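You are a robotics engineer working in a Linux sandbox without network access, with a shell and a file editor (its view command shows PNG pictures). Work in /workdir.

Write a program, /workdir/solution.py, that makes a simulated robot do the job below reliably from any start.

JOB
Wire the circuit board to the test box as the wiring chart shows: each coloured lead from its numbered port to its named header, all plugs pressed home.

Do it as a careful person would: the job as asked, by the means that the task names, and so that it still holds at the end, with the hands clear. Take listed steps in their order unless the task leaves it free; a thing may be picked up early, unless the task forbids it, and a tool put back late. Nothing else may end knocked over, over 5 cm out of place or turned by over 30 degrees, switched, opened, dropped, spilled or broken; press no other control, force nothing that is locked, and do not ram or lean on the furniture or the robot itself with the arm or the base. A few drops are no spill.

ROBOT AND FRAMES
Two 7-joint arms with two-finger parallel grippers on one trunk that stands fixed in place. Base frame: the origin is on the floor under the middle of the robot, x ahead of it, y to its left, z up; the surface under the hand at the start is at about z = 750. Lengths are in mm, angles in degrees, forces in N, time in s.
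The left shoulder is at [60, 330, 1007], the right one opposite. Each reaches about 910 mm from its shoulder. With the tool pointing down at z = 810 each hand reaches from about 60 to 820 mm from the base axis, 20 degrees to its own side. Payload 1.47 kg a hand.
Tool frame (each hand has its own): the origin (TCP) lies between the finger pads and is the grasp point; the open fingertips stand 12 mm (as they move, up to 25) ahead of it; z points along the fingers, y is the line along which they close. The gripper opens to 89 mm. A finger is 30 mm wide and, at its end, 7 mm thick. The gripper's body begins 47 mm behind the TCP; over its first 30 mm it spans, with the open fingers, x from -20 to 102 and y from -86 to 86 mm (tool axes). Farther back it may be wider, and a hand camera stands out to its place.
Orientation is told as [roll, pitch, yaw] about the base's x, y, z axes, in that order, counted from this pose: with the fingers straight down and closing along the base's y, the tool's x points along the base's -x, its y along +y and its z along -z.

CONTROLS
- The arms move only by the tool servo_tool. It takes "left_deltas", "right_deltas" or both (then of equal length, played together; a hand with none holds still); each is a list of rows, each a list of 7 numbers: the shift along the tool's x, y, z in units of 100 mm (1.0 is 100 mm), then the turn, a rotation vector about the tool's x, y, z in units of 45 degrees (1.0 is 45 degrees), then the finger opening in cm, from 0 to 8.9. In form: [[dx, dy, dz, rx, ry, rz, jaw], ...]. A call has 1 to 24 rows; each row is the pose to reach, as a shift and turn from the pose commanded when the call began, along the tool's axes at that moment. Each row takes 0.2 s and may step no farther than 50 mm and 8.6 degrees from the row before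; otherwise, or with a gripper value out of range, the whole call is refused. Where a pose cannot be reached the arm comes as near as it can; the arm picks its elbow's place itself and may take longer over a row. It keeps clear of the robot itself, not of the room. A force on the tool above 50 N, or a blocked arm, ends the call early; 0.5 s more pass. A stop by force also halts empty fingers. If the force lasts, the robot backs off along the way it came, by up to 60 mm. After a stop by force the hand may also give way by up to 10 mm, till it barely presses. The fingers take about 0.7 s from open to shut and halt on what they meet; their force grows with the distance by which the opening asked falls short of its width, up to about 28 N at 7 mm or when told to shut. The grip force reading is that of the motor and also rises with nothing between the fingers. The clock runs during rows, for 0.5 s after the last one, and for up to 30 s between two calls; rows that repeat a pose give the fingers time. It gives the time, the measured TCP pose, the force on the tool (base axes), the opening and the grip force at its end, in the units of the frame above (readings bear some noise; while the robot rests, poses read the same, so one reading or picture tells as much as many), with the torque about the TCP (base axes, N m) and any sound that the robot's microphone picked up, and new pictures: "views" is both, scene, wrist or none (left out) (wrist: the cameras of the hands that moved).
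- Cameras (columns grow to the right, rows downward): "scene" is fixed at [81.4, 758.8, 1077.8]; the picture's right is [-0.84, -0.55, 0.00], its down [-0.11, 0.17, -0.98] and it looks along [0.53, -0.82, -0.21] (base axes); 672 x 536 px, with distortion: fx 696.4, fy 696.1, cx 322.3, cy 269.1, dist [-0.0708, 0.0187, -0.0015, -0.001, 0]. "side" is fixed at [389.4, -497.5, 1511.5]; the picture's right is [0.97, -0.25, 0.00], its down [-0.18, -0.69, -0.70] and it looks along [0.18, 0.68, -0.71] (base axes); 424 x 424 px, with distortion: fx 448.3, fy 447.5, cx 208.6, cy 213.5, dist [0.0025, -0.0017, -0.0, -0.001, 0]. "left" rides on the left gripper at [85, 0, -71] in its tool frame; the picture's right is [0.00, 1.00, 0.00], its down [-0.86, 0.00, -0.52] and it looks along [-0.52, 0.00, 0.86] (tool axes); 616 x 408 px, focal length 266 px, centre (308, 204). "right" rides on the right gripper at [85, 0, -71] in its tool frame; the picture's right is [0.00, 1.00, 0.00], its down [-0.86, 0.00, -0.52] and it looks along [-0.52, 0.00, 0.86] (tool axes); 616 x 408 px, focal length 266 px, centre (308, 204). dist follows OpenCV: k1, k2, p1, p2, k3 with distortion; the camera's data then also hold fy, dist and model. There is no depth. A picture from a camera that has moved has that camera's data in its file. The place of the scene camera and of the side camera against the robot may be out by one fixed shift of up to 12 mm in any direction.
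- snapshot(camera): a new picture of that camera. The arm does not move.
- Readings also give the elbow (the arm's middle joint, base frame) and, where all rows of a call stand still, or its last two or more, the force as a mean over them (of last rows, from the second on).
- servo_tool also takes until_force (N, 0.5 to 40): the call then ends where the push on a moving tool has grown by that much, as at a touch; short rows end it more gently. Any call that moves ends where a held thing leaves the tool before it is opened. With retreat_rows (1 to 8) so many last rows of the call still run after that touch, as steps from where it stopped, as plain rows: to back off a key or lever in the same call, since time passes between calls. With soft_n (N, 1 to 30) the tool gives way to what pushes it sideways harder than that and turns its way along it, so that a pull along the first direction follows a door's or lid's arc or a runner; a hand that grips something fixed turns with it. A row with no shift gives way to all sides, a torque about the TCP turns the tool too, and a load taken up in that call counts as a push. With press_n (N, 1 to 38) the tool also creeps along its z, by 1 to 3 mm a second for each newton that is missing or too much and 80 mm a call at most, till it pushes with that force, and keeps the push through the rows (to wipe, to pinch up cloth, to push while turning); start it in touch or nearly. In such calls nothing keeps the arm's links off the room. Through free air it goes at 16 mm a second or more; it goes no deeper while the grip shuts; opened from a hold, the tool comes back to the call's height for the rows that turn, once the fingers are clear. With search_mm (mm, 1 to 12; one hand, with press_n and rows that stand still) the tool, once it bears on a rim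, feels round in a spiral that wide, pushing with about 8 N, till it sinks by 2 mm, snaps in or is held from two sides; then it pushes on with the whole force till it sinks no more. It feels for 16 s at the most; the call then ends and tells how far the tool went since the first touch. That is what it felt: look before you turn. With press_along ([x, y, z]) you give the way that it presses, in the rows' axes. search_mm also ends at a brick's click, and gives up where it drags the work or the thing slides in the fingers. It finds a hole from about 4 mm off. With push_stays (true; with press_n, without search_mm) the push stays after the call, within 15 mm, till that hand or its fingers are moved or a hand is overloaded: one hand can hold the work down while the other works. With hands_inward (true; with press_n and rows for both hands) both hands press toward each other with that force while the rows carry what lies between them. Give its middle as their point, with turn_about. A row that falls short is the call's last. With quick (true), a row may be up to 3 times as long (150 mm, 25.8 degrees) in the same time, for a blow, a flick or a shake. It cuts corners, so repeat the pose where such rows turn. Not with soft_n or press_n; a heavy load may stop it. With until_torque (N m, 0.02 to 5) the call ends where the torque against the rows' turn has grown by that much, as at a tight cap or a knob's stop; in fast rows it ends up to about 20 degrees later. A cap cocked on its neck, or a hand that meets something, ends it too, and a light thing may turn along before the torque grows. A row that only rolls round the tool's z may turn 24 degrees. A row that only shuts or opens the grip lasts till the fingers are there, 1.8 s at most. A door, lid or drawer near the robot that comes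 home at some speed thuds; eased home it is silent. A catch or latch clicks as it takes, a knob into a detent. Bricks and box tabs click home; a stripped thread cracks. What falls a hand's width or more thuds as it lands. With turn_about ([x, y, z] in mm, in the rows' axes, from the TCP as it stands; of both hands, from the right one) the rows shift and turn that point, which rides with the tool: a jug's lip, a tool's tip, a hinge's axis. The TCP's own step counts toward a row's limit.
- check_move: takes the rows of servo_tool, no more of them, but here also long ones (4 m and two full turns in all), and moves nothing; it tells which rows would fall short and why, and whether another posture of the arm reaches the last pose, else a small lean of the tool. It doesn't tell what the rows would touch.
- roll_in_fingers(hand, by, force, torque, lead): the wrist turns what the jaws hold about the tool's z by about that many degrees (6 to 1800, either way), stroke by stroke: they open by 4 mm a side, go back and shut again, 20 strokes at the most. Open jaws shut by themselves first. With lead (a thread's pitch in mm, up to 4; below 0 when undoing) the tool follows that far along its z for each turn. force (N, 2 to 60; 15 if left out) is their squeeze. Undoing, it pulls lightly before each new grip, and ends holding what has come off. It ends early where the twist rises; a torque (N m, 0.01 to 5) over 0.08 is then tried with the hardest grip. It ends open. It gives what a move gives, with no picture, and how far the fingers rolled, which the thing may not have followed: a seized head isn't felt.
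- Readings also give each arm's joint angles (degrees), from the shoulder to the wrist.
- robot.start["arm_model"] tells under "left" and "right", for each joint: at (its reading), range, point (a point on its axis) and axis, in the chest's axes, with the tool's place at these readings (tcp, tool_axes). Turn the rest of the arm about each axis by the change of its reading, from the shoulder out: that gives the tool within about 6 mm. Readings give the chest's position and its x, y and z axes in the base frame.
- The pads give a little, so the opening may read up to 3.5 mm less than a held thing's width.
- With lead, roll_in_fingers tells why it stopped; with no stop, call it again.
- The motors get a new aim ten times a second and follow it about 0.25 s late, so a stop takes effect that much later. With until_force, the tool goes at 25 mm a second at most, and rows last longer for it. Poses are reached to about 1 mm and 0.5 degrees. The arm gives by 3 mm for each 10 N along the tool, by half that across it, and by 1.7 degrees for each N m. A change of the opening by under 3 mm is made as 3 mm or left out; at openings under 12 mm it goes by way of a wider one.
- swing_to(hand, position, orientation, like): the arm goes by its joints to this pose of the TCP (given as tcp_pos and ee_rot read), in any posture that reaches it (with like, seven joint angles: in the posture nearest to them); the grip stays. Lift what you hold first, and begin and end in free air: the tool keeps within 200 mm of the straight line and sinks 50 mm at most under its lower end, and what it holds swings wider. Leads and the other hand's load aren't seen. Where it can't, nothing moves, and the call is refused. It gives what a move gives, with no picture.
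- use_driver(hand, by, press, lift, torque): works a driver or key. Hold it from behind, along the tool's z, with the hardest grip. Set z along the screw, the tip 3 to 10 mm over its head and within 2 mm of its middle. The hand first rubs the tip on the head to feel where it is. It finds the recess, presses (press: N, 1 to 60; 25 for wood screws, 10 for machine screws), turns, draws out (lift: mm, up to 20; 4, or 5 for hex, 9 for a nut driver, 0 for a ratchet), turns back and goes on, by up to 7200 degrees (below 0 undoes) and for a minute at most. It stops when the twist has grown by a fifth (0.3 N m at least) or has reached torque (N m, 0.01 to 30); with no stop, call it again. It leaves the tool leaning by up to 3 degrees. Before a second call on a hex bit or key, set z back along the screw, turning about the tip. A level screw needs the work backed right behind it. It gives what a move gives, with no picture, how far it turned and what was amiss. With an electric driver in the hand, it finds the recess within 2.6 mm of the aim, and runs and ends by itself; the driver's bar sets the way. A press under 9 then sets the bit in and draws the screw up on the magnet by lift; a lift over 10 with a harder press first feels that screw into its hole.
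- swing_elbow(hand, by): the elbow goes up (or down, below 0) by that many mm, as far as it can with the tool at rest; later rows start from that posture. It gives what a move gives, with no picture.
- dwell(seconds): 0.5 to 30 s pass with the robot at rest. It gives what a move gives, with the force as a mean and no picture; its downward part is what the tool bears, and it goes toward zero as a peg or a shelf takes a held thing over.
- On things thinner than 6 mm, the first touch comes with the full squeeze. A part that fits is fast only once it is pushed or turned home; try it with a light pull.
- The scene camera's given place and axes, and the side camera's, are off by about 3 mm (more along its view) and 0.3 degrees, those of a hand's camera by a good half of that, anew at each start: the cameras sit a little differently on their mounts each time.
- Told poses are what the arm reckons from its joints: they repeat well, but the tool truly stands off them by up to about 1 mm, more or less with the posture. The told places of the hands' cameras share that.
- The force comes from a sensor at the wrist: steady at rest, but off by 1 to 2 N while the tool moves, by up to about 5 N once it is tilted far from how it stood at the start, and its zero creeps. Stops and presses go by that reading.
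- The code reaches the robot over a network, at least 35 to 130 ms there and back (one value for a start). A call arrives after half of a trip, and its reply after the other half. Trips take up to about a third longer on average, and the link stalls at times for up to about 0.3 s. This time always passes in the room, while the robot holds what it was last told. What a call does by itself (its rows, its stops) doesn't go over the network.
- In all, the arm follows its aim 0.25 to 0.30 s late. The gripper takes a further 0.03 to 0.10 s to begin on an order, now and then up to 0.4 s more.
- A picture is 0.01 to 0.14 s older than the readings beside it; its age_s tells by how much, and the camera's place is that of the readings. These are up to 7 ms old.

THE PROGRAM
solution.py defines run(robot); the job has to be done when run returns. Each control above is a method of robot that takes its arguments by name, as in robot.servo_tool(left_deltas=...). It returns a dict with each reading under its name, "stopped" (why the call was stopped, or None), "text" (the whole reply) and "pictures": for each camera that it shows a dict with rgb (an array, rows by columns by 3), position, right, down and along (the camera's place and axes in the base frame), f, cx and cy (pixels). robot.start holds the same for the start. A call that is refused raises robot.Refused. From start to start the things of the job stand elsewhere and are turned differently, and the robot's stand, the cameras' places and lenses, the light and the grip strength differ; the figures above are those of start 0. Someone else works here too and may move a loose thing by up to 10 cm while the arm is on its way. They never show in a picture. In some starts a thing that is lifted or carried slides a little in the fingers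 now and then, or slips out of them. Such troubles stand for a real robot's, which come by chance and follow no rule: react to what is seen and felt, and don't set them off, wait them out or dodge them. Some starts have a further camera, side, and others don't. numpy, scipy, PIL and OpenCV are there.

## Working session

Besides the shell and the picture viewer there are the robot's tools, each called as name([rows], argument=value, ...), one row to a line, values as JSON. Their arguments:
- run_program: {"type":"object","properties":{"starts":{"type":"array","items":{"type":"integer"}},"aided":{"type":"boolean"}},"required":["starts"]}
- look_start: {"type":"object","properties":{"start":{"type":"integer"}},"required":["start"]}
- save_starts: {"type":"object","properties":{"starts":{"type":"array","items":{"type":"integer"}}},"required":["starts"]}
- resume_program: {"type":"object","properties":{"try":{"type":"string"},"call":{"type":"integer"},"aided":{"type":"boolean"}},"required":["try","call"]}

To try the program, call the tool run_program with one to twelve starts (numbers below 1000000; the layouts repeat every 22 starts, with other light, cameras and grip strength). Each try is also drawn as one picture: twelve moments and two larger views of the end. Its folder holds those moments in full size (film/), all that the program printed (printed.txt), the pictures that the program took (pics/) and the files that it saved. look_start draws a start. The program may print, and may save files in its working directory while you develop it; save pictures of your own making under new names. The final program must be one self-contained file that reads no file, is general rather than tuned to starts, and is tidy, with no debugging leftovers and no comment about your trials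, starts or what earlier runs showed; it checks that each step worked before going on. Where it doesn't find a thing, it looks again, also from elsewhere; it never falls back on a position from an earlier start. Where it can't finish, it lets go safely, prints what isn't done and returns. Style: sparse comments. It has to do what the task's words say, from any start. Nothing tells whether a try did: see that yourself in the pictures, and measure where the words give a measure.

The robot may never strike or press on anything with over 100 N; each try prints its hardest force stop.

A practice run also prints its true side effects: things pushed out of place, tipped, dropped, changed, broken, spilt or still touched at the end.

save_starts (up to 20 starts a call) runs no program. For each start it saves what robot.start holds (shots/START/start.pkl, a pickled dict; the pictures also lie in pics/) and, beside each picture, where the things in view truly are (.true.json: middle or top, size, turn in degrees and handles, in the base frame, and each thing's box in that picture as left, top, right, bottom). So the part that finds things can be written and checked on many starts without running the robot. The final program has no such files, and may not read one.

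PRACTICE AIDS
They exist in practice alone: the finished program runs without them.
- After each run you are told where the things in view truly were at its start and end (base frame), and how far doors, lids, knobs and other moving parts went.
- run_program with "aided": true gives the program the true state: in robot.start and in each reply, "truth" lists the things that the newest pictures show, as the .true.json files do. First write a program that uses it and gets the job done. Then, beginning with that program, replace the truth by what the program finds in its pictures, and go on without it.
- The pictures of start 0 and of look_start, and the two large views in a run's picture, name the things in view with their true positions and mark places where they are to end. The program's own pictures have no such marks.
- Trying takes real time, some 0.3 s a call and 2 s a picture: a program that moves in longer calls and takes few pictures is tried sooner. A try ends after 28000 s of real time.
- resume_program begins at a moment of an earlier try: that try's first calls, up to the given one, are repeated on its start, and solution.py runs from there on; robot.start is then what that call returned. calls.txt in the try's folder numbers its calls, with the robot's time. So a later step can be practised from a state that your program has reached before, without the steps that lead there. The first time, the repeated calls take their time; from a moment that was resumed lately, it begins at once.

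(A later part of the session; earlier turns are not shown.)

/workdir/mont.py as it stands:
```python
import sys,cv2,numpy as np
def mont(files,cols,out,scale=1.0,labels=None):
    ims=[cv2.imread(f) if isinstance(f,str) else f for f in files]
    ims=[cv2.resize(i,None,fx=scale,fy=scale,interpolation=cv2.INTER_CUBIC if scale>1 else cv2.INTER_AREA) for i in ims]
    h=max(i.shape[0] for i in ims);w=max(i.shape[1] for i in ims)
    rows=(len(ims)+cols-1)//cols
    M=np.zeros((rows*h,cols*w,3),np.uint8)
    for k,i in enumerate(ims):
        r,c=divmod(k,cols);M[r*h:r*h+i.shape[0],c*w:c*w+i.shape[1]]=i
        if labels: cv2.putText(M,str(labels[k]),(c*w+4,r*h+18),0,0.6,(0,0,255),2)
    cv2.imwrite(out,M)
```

View /workdir/v/a.png

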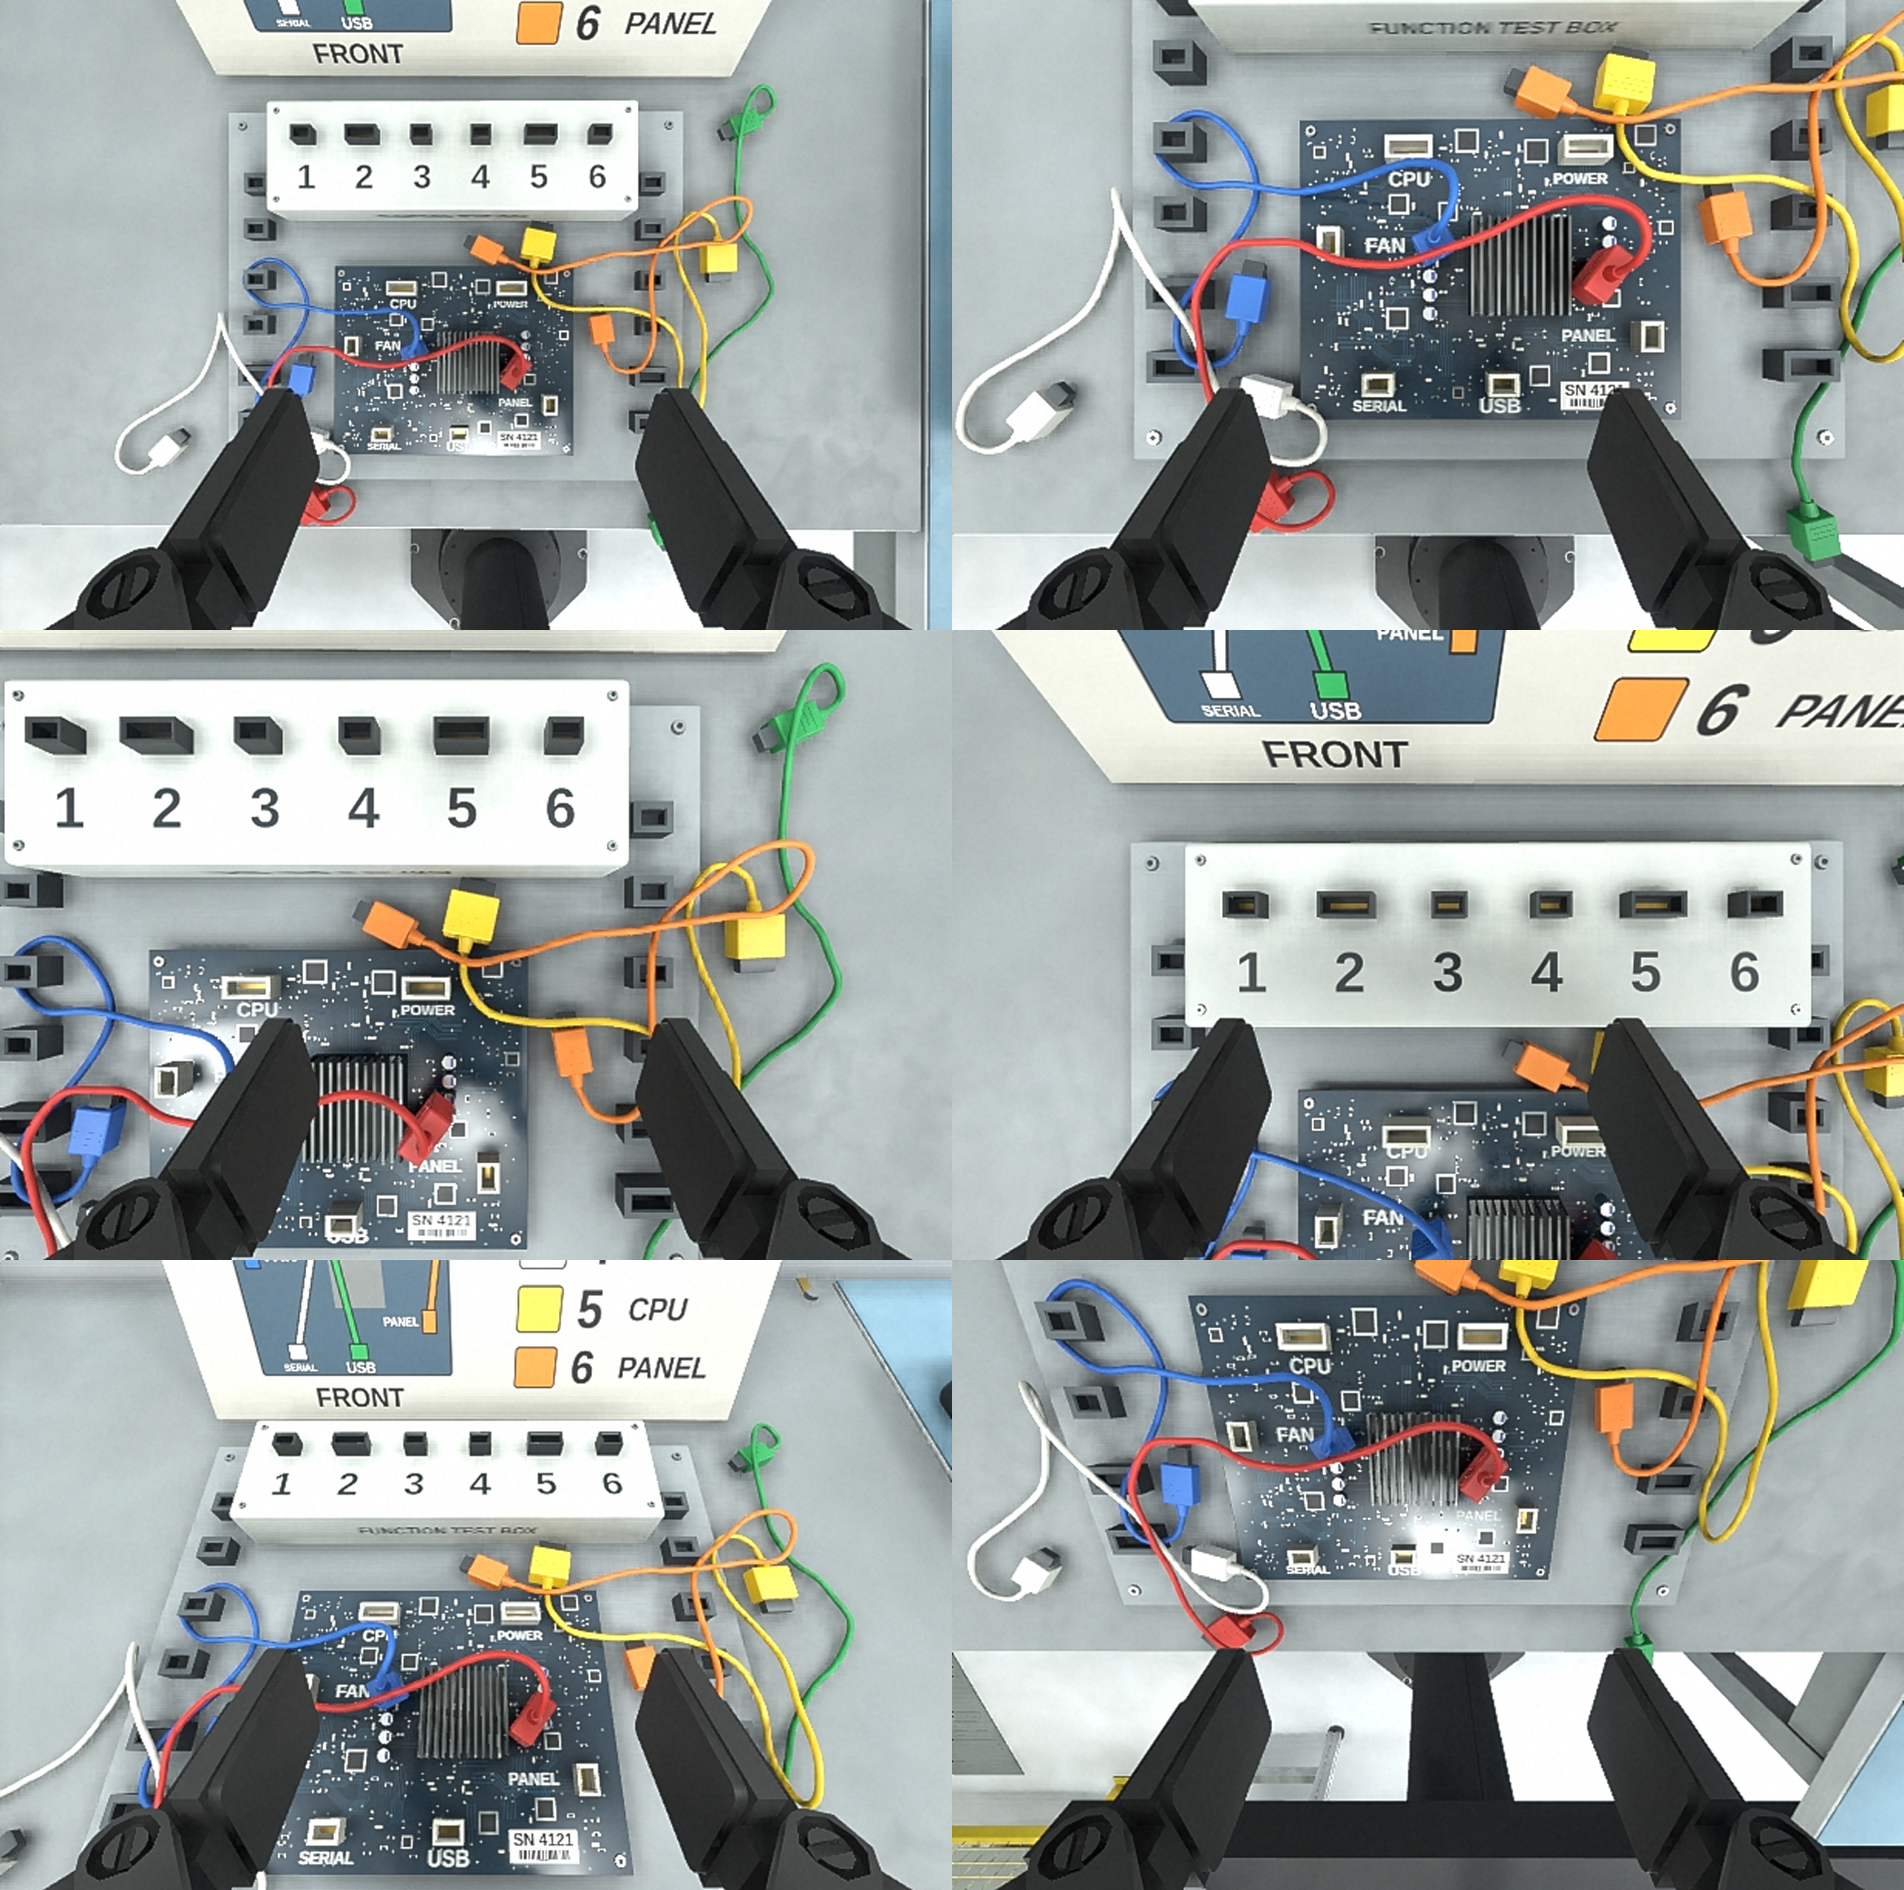

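View /workdir/v/b.png

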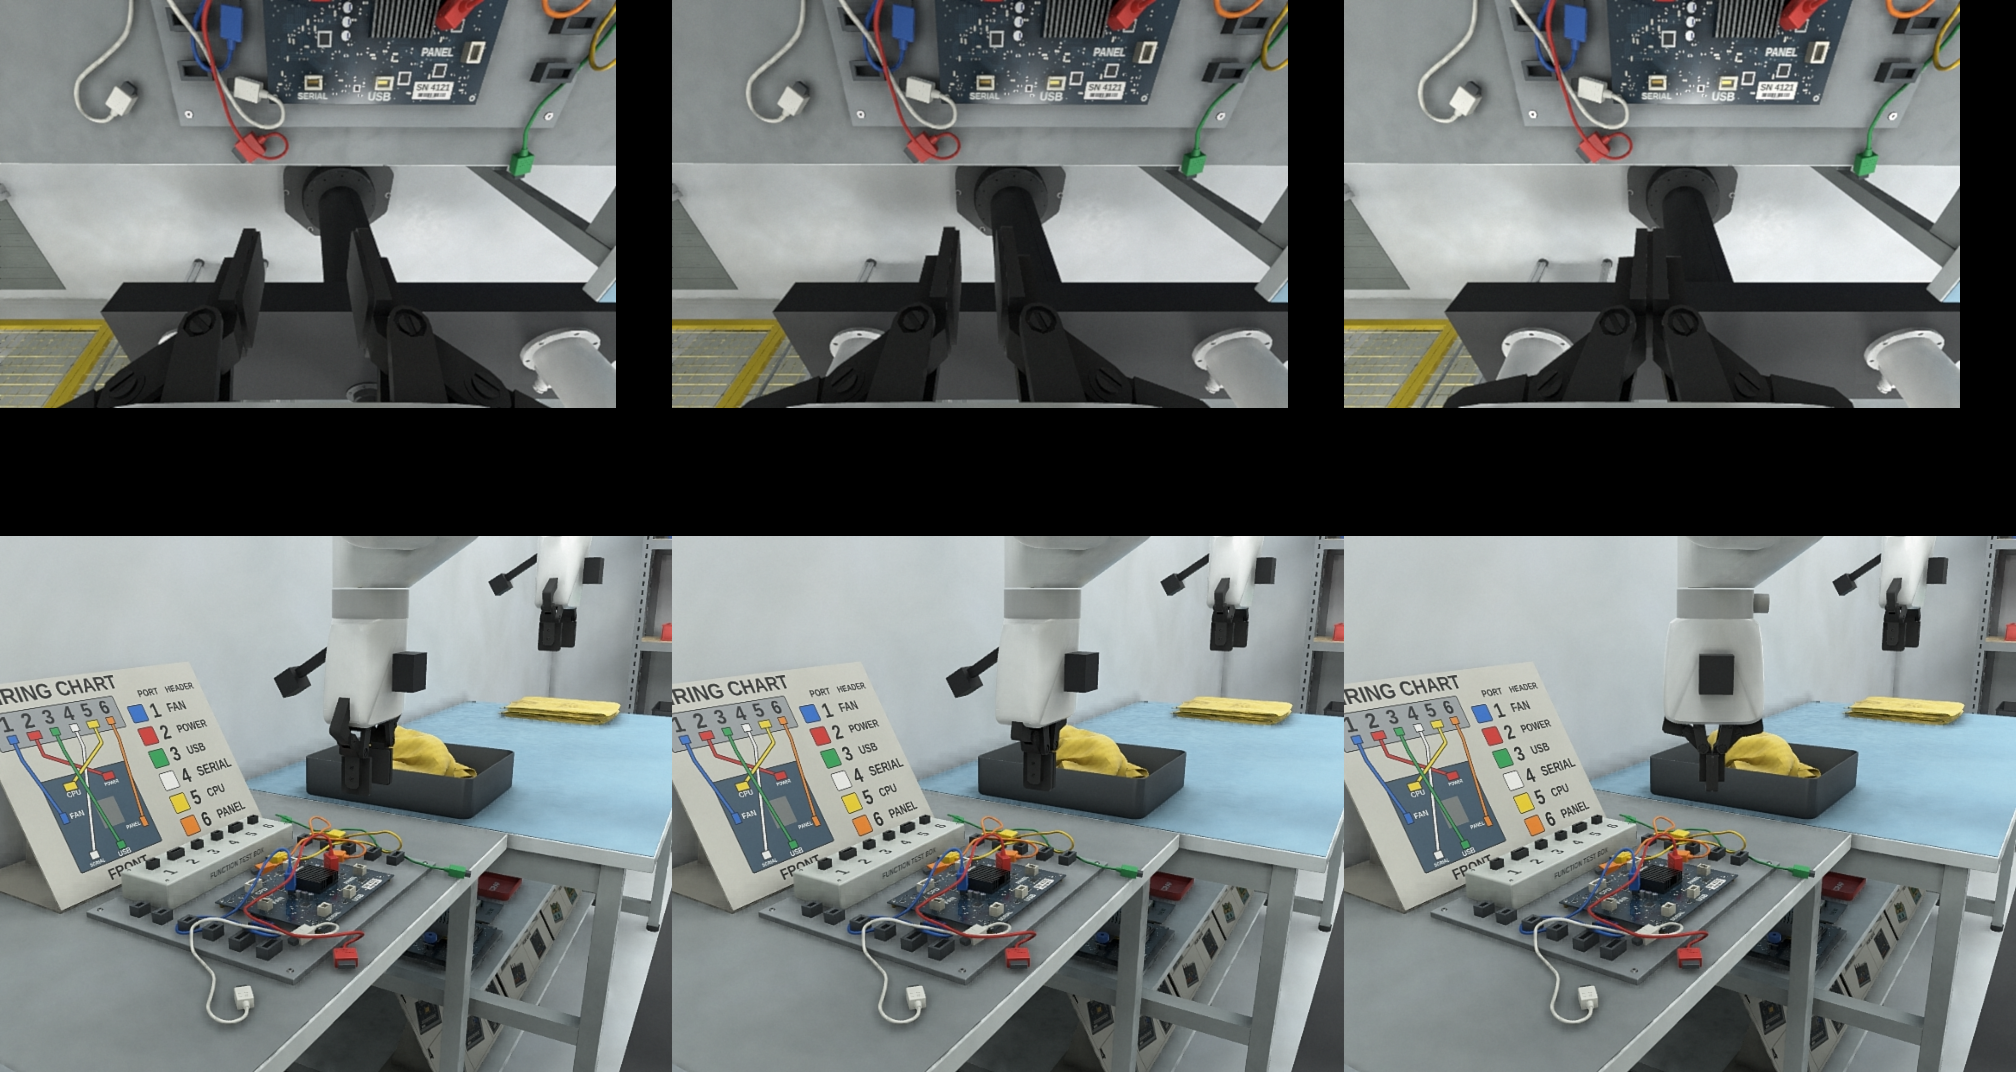

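```bash
cd /workdir; cat > dev.py <<'E'
import json,glob,cv2,numpy as np,os
def load(run,cam='*'):
    out=[]
    for f in sorted(glob.glob(f'{run}/pics/*_{cam}.png')):
        j=json.load(open(f[:-4]+'.json'))
        for k in ('position','right','down','along'): j[k]=np.array(j[k],float)
        j['rgb']=cv2.imread(f)[:,:,::-1].copy(); j['name']=os.path.basename(f)[:-4]
        out.append(j)
    return out
def proj(p,X):
    d=X-p['position']; z=d@p['along']
    return p['f']*(d@p['right'])/z+p['cx'], p['f']*(d@p['down'])/z+p['cy']
def ortho(p,x0,x1,y0,y1,z,s,off=0.0):
    xs=np.arange(x1,x0,-s); ys=np.arange(y1,y0,-s)
    X=np.stack(np.broadcast_arrays(xs[:,None],ys[None],z),-1).astype(float)
    u,v=proj(p,X); u=(u+off).astype(np.float32); v=(v+off).astype(np.float32)
    im=cv2.remap(p['rgb'],u,v,cv2.INTER_CUBIC)
    ok=(u>1)&(u<614)&(v>1)&(v<405)&((v<245)|((abs(u-308)<90)&(v<400)))
    return im,ok
E
python3 - <<'E'
from dev import *
for run in ('runs/004_start6','runs/004_start11'):
  for cam in ('right','left'):
    P=load(run,cam)[1:12]
    dy=0 if run.endswith('6') else 50
    rois={'board':(500,540,20,120),'box digits':(680,705,-20,130),'sink':(545,575,35,65),'port tops':(718,735,-30,140)}
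    out=[]
    for n,(x0,x1,y0,y1) in rois.items():
        best=[]
        for z in np.arange(750,815,0.5):
            L=[ortho(p,x0,x1,y0+dy,y1+dy,z,0.5) for p in P]
            L=[i.mean(2) for i,ok in L if ok.mean()>0.99]
            L=[(i-cv2.GaussianBlur(i,(0,0),5)) for i in L]; L=[i/i.std() for i in L]
            best.append((np.mean(L,0).std(),z,len(L)))
        out.append((n,np.round(max(best),2).tolist()))
    print(run,cam,out)
E
python3 - <<'E'
import sys; sys.path.insert(0,'/workdir')
from dev import *
P=load('runs/004_start6','right')[1:12]
L=[ortho(p,400,790,-150,270,766,0.25) for p in P]
A=np.array([np.where(ok[...,None],i,np.nan) for i,ok in L],np.float32)
M=np.nan_to_num(np.nanmedian(A,0)).astype(np.uint8)[:,:,::-1].copy()
for x in range(400,791,50): cv2.putText(M,str(x),(0,int((790-x)*4)),0,0.6,(0,0,255),2); cv2.line(M,(0,int((790-x)*4)),(30,int((790-x)*4)),(0,0,255))
for y in range(-150,271,50): cv2.putText(M,str(y),(int((270-y)*4),20),0,0.6,(0,0,255),2); cv2.line(M,(int((270-y)*4),0),(int((270-y)*4),30),(0,0,255))
cv2.imwrite('v/a.png',M)
E
```

```text
runs/004_start6 right [('board', [0.78, 758.5, 3.0]), ('box digits', [0.84, 800.0, 6.0]), ('sink', [0.83, 787.0, 5.0]), ('port tops', [0.72, 810.0, 8.0])]
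runs/004_start6 left [('board', [0.88, 775.5, 2.0]), ('box digits', [0.94, 795.0, 6.0]), ('sink', [0.88, 781.5, 6.0]), ('port tops', [0.79, 805.5, 8.0])]
runs/004_start11 right [('board', [1.0, 803.0, 1.0]), ('box digits', [0.78, 799.0, 5.0]), ('sink', [0.86, 785.5, 7.0]), ('port tops', [0.7, 810.0, 7.0])]
runs/004_start11 left [('board', [1.0, 805.5, 1.0]), ('box digits', [0.88, 793.5, 6.0]), ('sink', [0.87, 780.0, 7.0]), ('port tops', [0.73, 803.5, 7.0])]<stdin>:6: RuntimeWarning: All-NaN slice encountered
```

View /workdir/v/a.png

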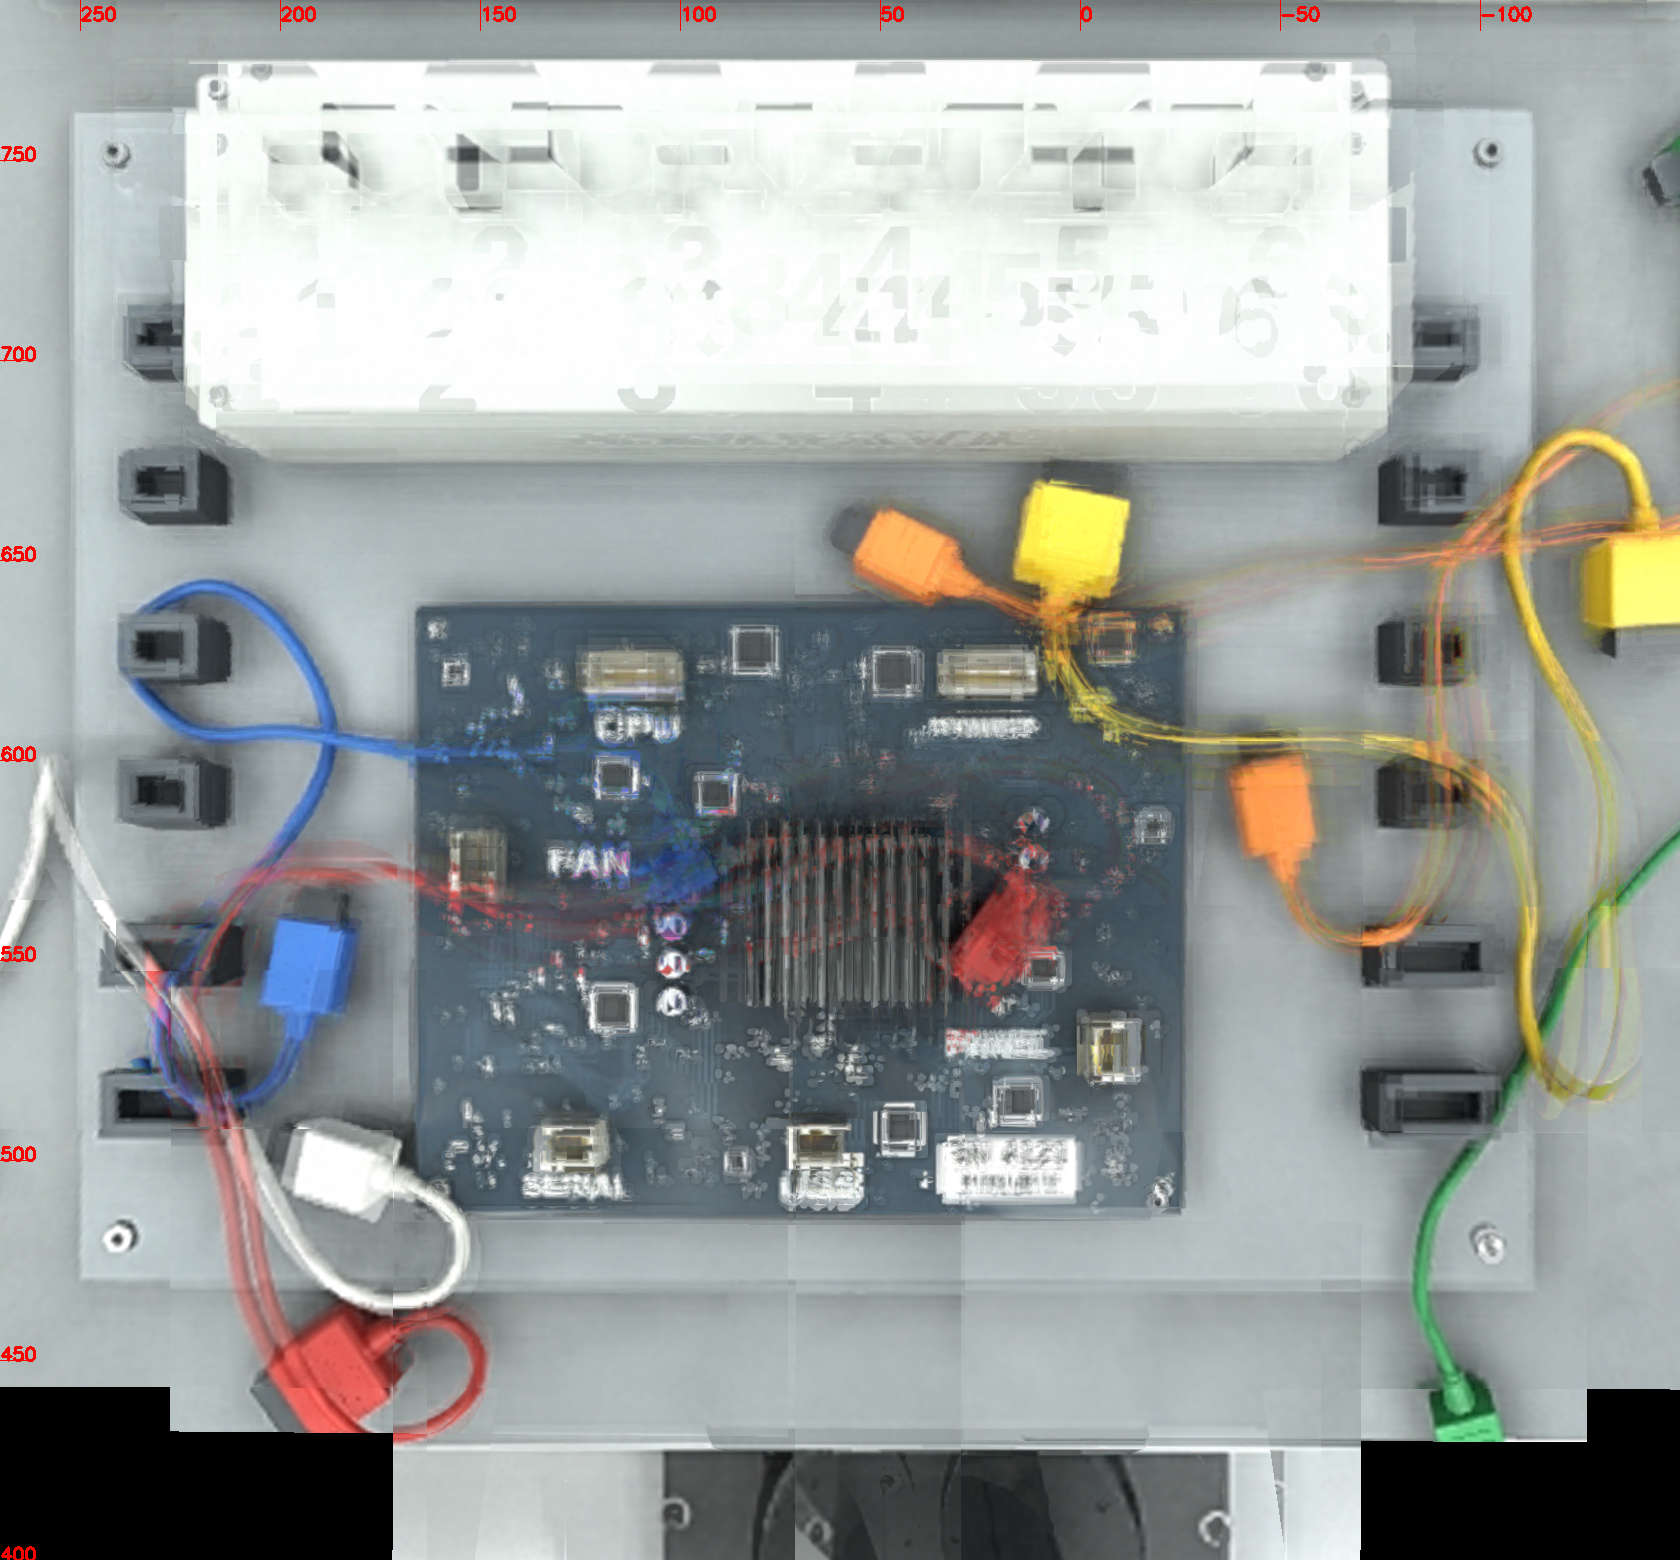

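```bash
cd /workdir; cat > ba.py <<'E'
from dev import *
from scipy.optimize import least_squares
from scipy.spatial.transform import Rotation as Rot
from scipy.ndimage import map_coordinates
import pickle
M=dict(bx=75,by=95,bz1=15.6,bz0=14,px=167,pz0=47,pz1=57,phx=5.5,phn=7.5,phw=11.5,
  hy=157,hz1=20,hhx=8,hhn=10,hhw=14,ez1=25.6,ehx=5.5,ehn=7.5,ehw=11.5)
for i in range(6): M[f'py{i}']=105-42*i
for i,x in enumerate([-46,-11,31,66,106,141]): M[f'hx{i}']=x
for n,(x,y) in dict(fan=(12,80),pow=(60,-46),usb=(-56,-5),ser=(-57,56),cpu=(60,42),pan=(-34,-76)).items(): M[n+'x']=x;M[n+'y']=y
names=list(M)
def boxes(m):
    B=[(0,0,m['bx'],m['by'],m['bz0'],m['bz1'],-1)]
    for i in range(6): B.append((m['px'],m[f'py{i}'],m['phx'],m['phw'] if i in(1,4) else m['phn'],m['pz0'],m['pz1'],-1))
    for i in range(5):
        for s in(1,-1): B.append((m[f'hx{i}'],s*m['hy'],m['hhx'],m['hhw'] if i<2 else m['hhn'],8,m['hz1'],-1))
    for n in('fan','pow','usb','ser','cpu','pan'):
        a,b=m['ehx'],m['ehw'] if n in('pow','cpu') else m['ehn']
        if n in('fan','pan'): a,b=b,a
        B.append((m[n+'x'],m[n+'y'],a,b,m['bz1'],m['ez1'],1))
    return np.array(B,float)
def cam(p,fx,mt,dv):
    R=np.stack([p['right'],p['down'],p['along']],1); R=Rot.from_matrix(R).as_matrix()
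    c=p['position']+R@mt[:3]+dv[:3]; R=Rot.from_rotvec(dv[3:]/300).as_matrix()@R@Rot.from_rotvec(mt[3:6]/300).as_matrix()
    F=Rot.from_euler('z',fx[3]/300).as_matrix()
    return F.T@(c-fx[:3]),F.T@R
def pr(p,c,R,X,k=0):
    d=(X-c)@R; return d[:,:2]/d[:,2:]*p['f']*(1+k/300)+[p['cx']+OFF[0],p['cy']+OFF[1]]
OFF=[-0.5,-0.5]
def pts(B,bi,s): 
    b=B[bi]; return np.stack([b[:,0]+s[:,0]*b[:,2],b[:,1]+s[:,1]*b[:,3],(b[:,4]+b[:,5])/2+s[:,2]*(b[:,5]-b[:,4])/2],1)
def match(p,c,R,B,rng,k):
    bi,S,T=[],[],[]
    for i,b in enumerate(B):
        ctr=np.array([b[0],b[1],(b[4]+b[5])/2]);h=np.array([b[2],b[3],(b[5]-b[4])/2]);e=(c-ctr)/h
        for ax in range(3):
            a1,a2=(ax+1)%3,(ax+2)%3
            for s1 in(1,-1):
                for s2 in(1,-1):
                    if (e[a1]*s1>1)!=(e[a2]*s2>1):
                        if b[6]>0 and (ax==2 or (a1==2 and s1<0) or (a2==2 and s2<0)): continue
                        for t in np.linspace(-1,1,max(2,int(h[ax]/(2 if i else 4)))+2)[1:-1]:
                            s=np.zeros(3);s[ax]=t;s[a1]=s1;s[a2]=s2;bi.append(i);S.append(s);T.append(np.eye(3)[ax])
    bi,S,T=np.array(bi),np.array(S),np.array(T)
    X=pts(B,bi,S);u=pr(p,c,R,X,k);t=pr(p,c,R,X+T*.1,k)-u;n=np.stack([t[:,1],-t[:,0]],1);n/=np.linalg.norm(n,axis=1)[:,None]
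    n*=np.sign(((u-pr(p,c,R,pts(B,bi,S*0),k))*n).sum(1))[:,None]
    o=np.arange(-rng,rng+.01,.25);q=u[:,None]+n[:,None]*o[None,:,None]
    f=lambda im,q:map_coordinates(im,[q[...,1],q[...,0]],order=1,mode='nearest')
    g=(f(p['g'],q+n[:,None]*.75)-f(p['g'],q-n[:,None]*.75))*-B[bi,6][:,None]
    j=g.argmax(1);r=np.arange(len(j));uu=q[r,j]
    ok=(g[r,j]>20)&(j>0)&(j<len(o)-1)&(u[:,0]>5)&(u[:,0]<610)&(u[:,1]>5)&((u[:,1]<240)|((abs(u[:,0]-308)<85)&(u[:,1]<395)))&(f(p['s'],uu)<45)
    return bi[ok],S[ok],uu[ok],n[ok]
runs={0:(566,50),6:(561,70),9:None,11:None}
V=[];fx={};mt={}
for s in runs:
    for h in('right','left'):
        mt[s,h]=np.zeros(7)
        for p in load(f'runs/004_start{s}',h)[1:12]:
            p['g']=p['rgb'].mean(2);p['s']=cv2.dilate(np.ptp(p['rgb'][...,:3].astype(np.float32),axis=2),np.ones((5,5)))*0.7;p['k']=(s,h);p['dv']=np.zeros(6);V.append(p)
    p=V[-22];im,ok=ortho(p,350,850,-250,350,766,1.0);d=(im.mean(2)<110).astype(np.float32)*ok
    T=np.zeros((300,380),np.float32)-0.2;B=boxes(M)
    for b in B[:1].tolist()+B[7:17].tolist(): T[int(200-b[0]-b[2]):int(200-b[0]+b[2]),int(190-b[1]-b[3]):int(190-b[1]+b[3])]=1
    _,_,_,l=cv2.minMaxLoc(cv2.matchTemplate(d,T,cv2.TM_CCOEFF));fx[s]=np.array([850-l[1]-200,350-l[0]-190,750,0.]);print(s,fx[s])
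from scipy.sparse import lil_matrix
for it,rng in enumerate([7,6,4,3,2,2,1.5,1.5]):
    B=boxes(M);C=[match(p,*cam(p,fx[p['k'][0]],mt[p['k']],p['dv']),B,rng,mt[p['k']][6]) for p in V]
    x0=np.concatenate([[M[n] for n in names]]+list(fx.values())+list(mt.values())+[p['dv'] for p in V])
    nm=len(names);of=nm;om=of+4*len(fx);ov=om+7*len(mt);ks=list(fx);km=list(mt)
    M0=np.array([M[n] for n in names])
    def rv(x,i):
        p=V[i];bi,S,u,n=C[i];a=ks.index(p['k'][0]);b=km.index(p['k']);m=x[om+7*b:om+7*b+7]
        c,R=cam(p,x[of+4*a:of+4*a+4],m,x[ov+6*i:ov+6*i+6])
        return ((pr(p,c,R,pts(boxes(dict(zip(names,x))),bi,S),m[6])-u)*n).sum(1)
    H=np.zeros((len(x0),)*2);g=np.zeros(len(x0));allr=[]
    for i,p in enumerate(V):
        a=ks.index(p['k'][0]);b=km.index(p['k']);idx=list(range(nm))+list(range(of+4*a,of+4*a+4))+list(range(om+7*b,om+7*b+7))+list(range(ov+6*i,ov+6*i+6))
        r=rv(x0,i);J=np.stack([(rv(x0+np.eye(len(x0))[j]*.01,i)-r)/.01 for j in idx],1);w=1/(1+(r/(rng/4))**2)
        H[np.ix_(idx,idx)]+=J.T@(J*w[:,None]);g[idx]+=J.T@(w*r);allr+=list(r)
    W=np.zeros(len(x0));ref=x0.copy();W[:nm]=.01 if it>0 else 1e3;W[names.index('bz1')]=1e4;W[om:ov]=1/4.;ref[om:]=0;W[ov:]=np.tile([1/.3**2]*3+[1/.3**2]*3,len(V));W[of+2:om:4]=1e3;ref[of+2:om:4]=750
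    x=x0-np.linalg.solve(H+np.diag(W),g+W*(x0-ref))
    M=dict(zip(names,x[:nm]))
    for a,k in enumerate(ks): fx[k]=x[of+4*a:of+4*a+4]
    for a,k in enumerate(km): mt[k]=x[om+7*a:om+7*a+7]
    for i,p in enumerate(V): p['dv']=x[ov+6*i:ov+6*i+6]
    print(it,len(allr),np.median(np.abs(allr)))
np.set_printoptions(precision=2,suppress=True)
print({k:round(float(v),2) for k,v in M.items()});print(fx)
for k in mt:print(k,mt[k])
print(np.std([p['dv'] for p in V],0))
out=[]
for p in V:
    c,R=cam(p,fx[p['k'][0]],mt[p['k']],p['dv']);out.append(dict(rgb=p['rgb'],position=c,right=R[:,0],down=R[:,1],along=R[:,2],f=p['f']*(1+mt[p['k']][6]/300),cx=p['cx']-.5,cy=p['cy']-.5,k=p['k']))
pickle.dump(out,open('ba.pkl','wb'))
E
time python3 ba.py
```

```text
0 [566.  73. 750.   0.]
6 [564.  68. 750.   0.]
9 [564.  18. 750.   0.]
11 [563. 115. 750.   0.]
0 15660 3.000000000000003
1 15239 1.7499999999999873
2 15086 0.5000000000000063
3 14834 0.25000000000000433
4 15306 0.2499999999999975
5 15539 0.24999999999999245
6 15535 0.24999999999998315
7 15859 0.24999999999997702
{'bx': 74.89, 'by': 94.84, 'bz1': 15.6, 'bz0': 2.68, 'px': 163.99, 'pz0': 45.17, 'pz1': 56.12, 'phx': 5.09, 'phn': 7.09, 'phw': 11.09, 'hy': 155.08, 'hz1': 21.01, 'hhx': 7.59, 'hhn': 9.53, 'hhw': 13.56, 'ez1': 26.71, 'ehx': 5.47, 'ehn': 7.46, 'ehw': 11.48, 'py0': 105.02, 'py1': 63.0, 'py2': 21.02, 'py3': -20.99, 'py4': -62.98, 'py5': -104.95, 'hx0': -47.96, 'hx1': -11.98, 'hx2': 28.06, 'hx3': 64.03, 'hx4': 104.05, 'hx5': 141.0, 'fanx': 12.02, 'fany': 77.97, 'powx': 57.06, 'powy': -45.03, 'usbx': -55.85, 'usby': -4.95, 'serx': -55.9, 'sery': 55.01, 'cpux': 57.05, 'cpuy': 40.02, 'panx': -32.96, 'pany': -74.99}
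{0: array([563.22,  71.  , 750.  ,   0.47]), 6: array([562.87,  69.95, 750.  ,  -0.41]), 9: array([562.43,  20.08, 750.  ,   0.3 ]), 11: array([563.23, 118.3 , 750.  ,  -0.04])}
(0, 'right') [ 0.77  0.92  0.71 -0.28  1.11 -0.38  0.33]
(0, 'left') [-0.62  0.43  0.58  0.41 -1.03  0.36  0.21]
(6, 'right') [ 0.61 -0.39  4.57 -0.15 -1.32  0.07  0.34]
(6, 'left') [-0.53  1.5  -1.18  0.47 -0.02 -0.79  0.85]
(9, 'right') [-0.7  -0.13  1.69 -0.6  -1.03 -0.44  0.19]
(9, 'left') [ 0.61  0.79 -1.83  0.9  -0.07  0.23  0.28]
(11, 'right') [ 0.97 -0.99  3.98  0.24 -0.6   0.12  0.27]
(11, 'left') [-0.92 -1.89 -0.13 -1.05  2.01  1.07 -2.59]
[0.12 0.11 0.09 0.11 0.1  0.07]
real	0m28.873s
user	0m28.854s
sys	0m0.768s
```

```bash
cd /workdir; python3 - <<'E' 2>/dev/null
from dev import *
import pickle
from mont import mont
V=[p for p in pickle.load(open('ba.pkl','rb')) if p['k']!=(11,'left')]
def comp(x0,x1,y0,y1,z,s,V=V):
    A=np.array([np.where(ok[...,None],i,np.nan) for i,ok in (ortho(p,x0,x1,y0,y1,z,s) for p in V)],np.float16)
    return np.nan_to_num(np.nanmedian(A,0)).astype(np.uint8)[:,:,::-1].copy()
def grid(M,x0,x1,y0,y1,s,st):
    for x in range(-(-x0//st)*st,x1+1,st): cv2.putText(M,str(x),(0,int((x1-x)/s)),0,0.45,(0,0,255),1); cv2.line(M,(0,int((x1-x)/s)),(12,int((x1-x)/s)),(0,0,255))
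    for y in range(-(-y0//st)*st,y1+1,st): cv2.putText(M,str(y),(int((y1-y)/s),22),0,0.45,(0,0,255),1); cv2.line(M,(int((y1-y)/s),0),(int((y1-y)/s),10),(0,0,255))
    return M
a=(-160,240,-200,200)
mont([grid(comp(*a,z,0.5,V[::2]),*a,0.5,20) for z in (8,45)],2,'v/a.png')
for n,r in dict(sink=(-15,15,-15,15),cap=(-25,5,35,48),cap2=(-15,25,-58,-45),box=(125,145,-110,110)).items():
    best=[]
    for z in np.arange(15,50,0.5):
        L=[ortho(p,*r,z,0.5) for p in V];L=[i.mean(2) for i,ok in L if ok.mean()>0.99]
        L=[(i-cv2.GaussianBlur(i,(0,0),5)) for i in L]; L=[i/i.std() for i in L]
        best.append((np.mean(L,0).std(),z,len(L)))
    print(n,max(best))
T=[comp(150,178,y-20,y+20,56,0.125) for y in (21,63)]+[comp(x-14,x+14,y-20,y+20,26.6,0.125) for x,y in ((12,78),(57,40),(-56,-5))]
T+=[comp(-40,40,-65,55,z,0.375) for z in (27,33)]+[comp(14,42,135,175,21,0.125)]
mont(T,4,'v/b.png')
E
python3 - <<'E'
import sys; sys.path.insert(0,'/workdir')
from dev import *
import pickle
from mont import mont
V=[p for p in pickle.load(open('ba.pkl','rb')) if p['k']==(6,'right')]
T=[]
for X in ([444,188,756],[489,304,756],[549,190,766],[655,3,766],[645,-143,757],[558,23,784]):
    X=np.array(X)-[562.87,69.95,750.]
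    L=[]
    for p in V:
        u,v=proj(p,X);d=np.linalg.norm(p['position']-X)
        if 30<u<586 and 30<v<380 and (v<235 or abs(u-308)<80): L.append((d,cv2.resize(cv2.getRectSubPix(p['rgb'][...,::-1],(60,60),(u,v)),(300,300),interpolation=cv2.INTER_CUBIC)))
    L.sort(key=lambda t:t[0]);T+=[l[1] for l in (L*2)[:2]]
mont(T,6,'v/c.png')
mont(['v/a.png','v/b.png','v/c.png'],1,'v/d.png')
a,b,c=[cv2.imread(f'v/{k}.png') for k in 'abc']
W=1800
cv2.imwrite('v/d.png',np.vstack([np.pad(i,((0,0),(0,W-i.shape[1]),(0,0))) for i in (a,b,c)]))
E
```

```text
sink (np.float64(0.8022870506684813), np.float64(32.0), 42)
cap (np.float64(0.8072474588426106), np.float64(16.0), 47)
cap2 (np.float64(0.8129599732974228), np.float64(23.5), 42)
box (np.float64(0.9755780652716954), np.float64(45.5), 49)
```

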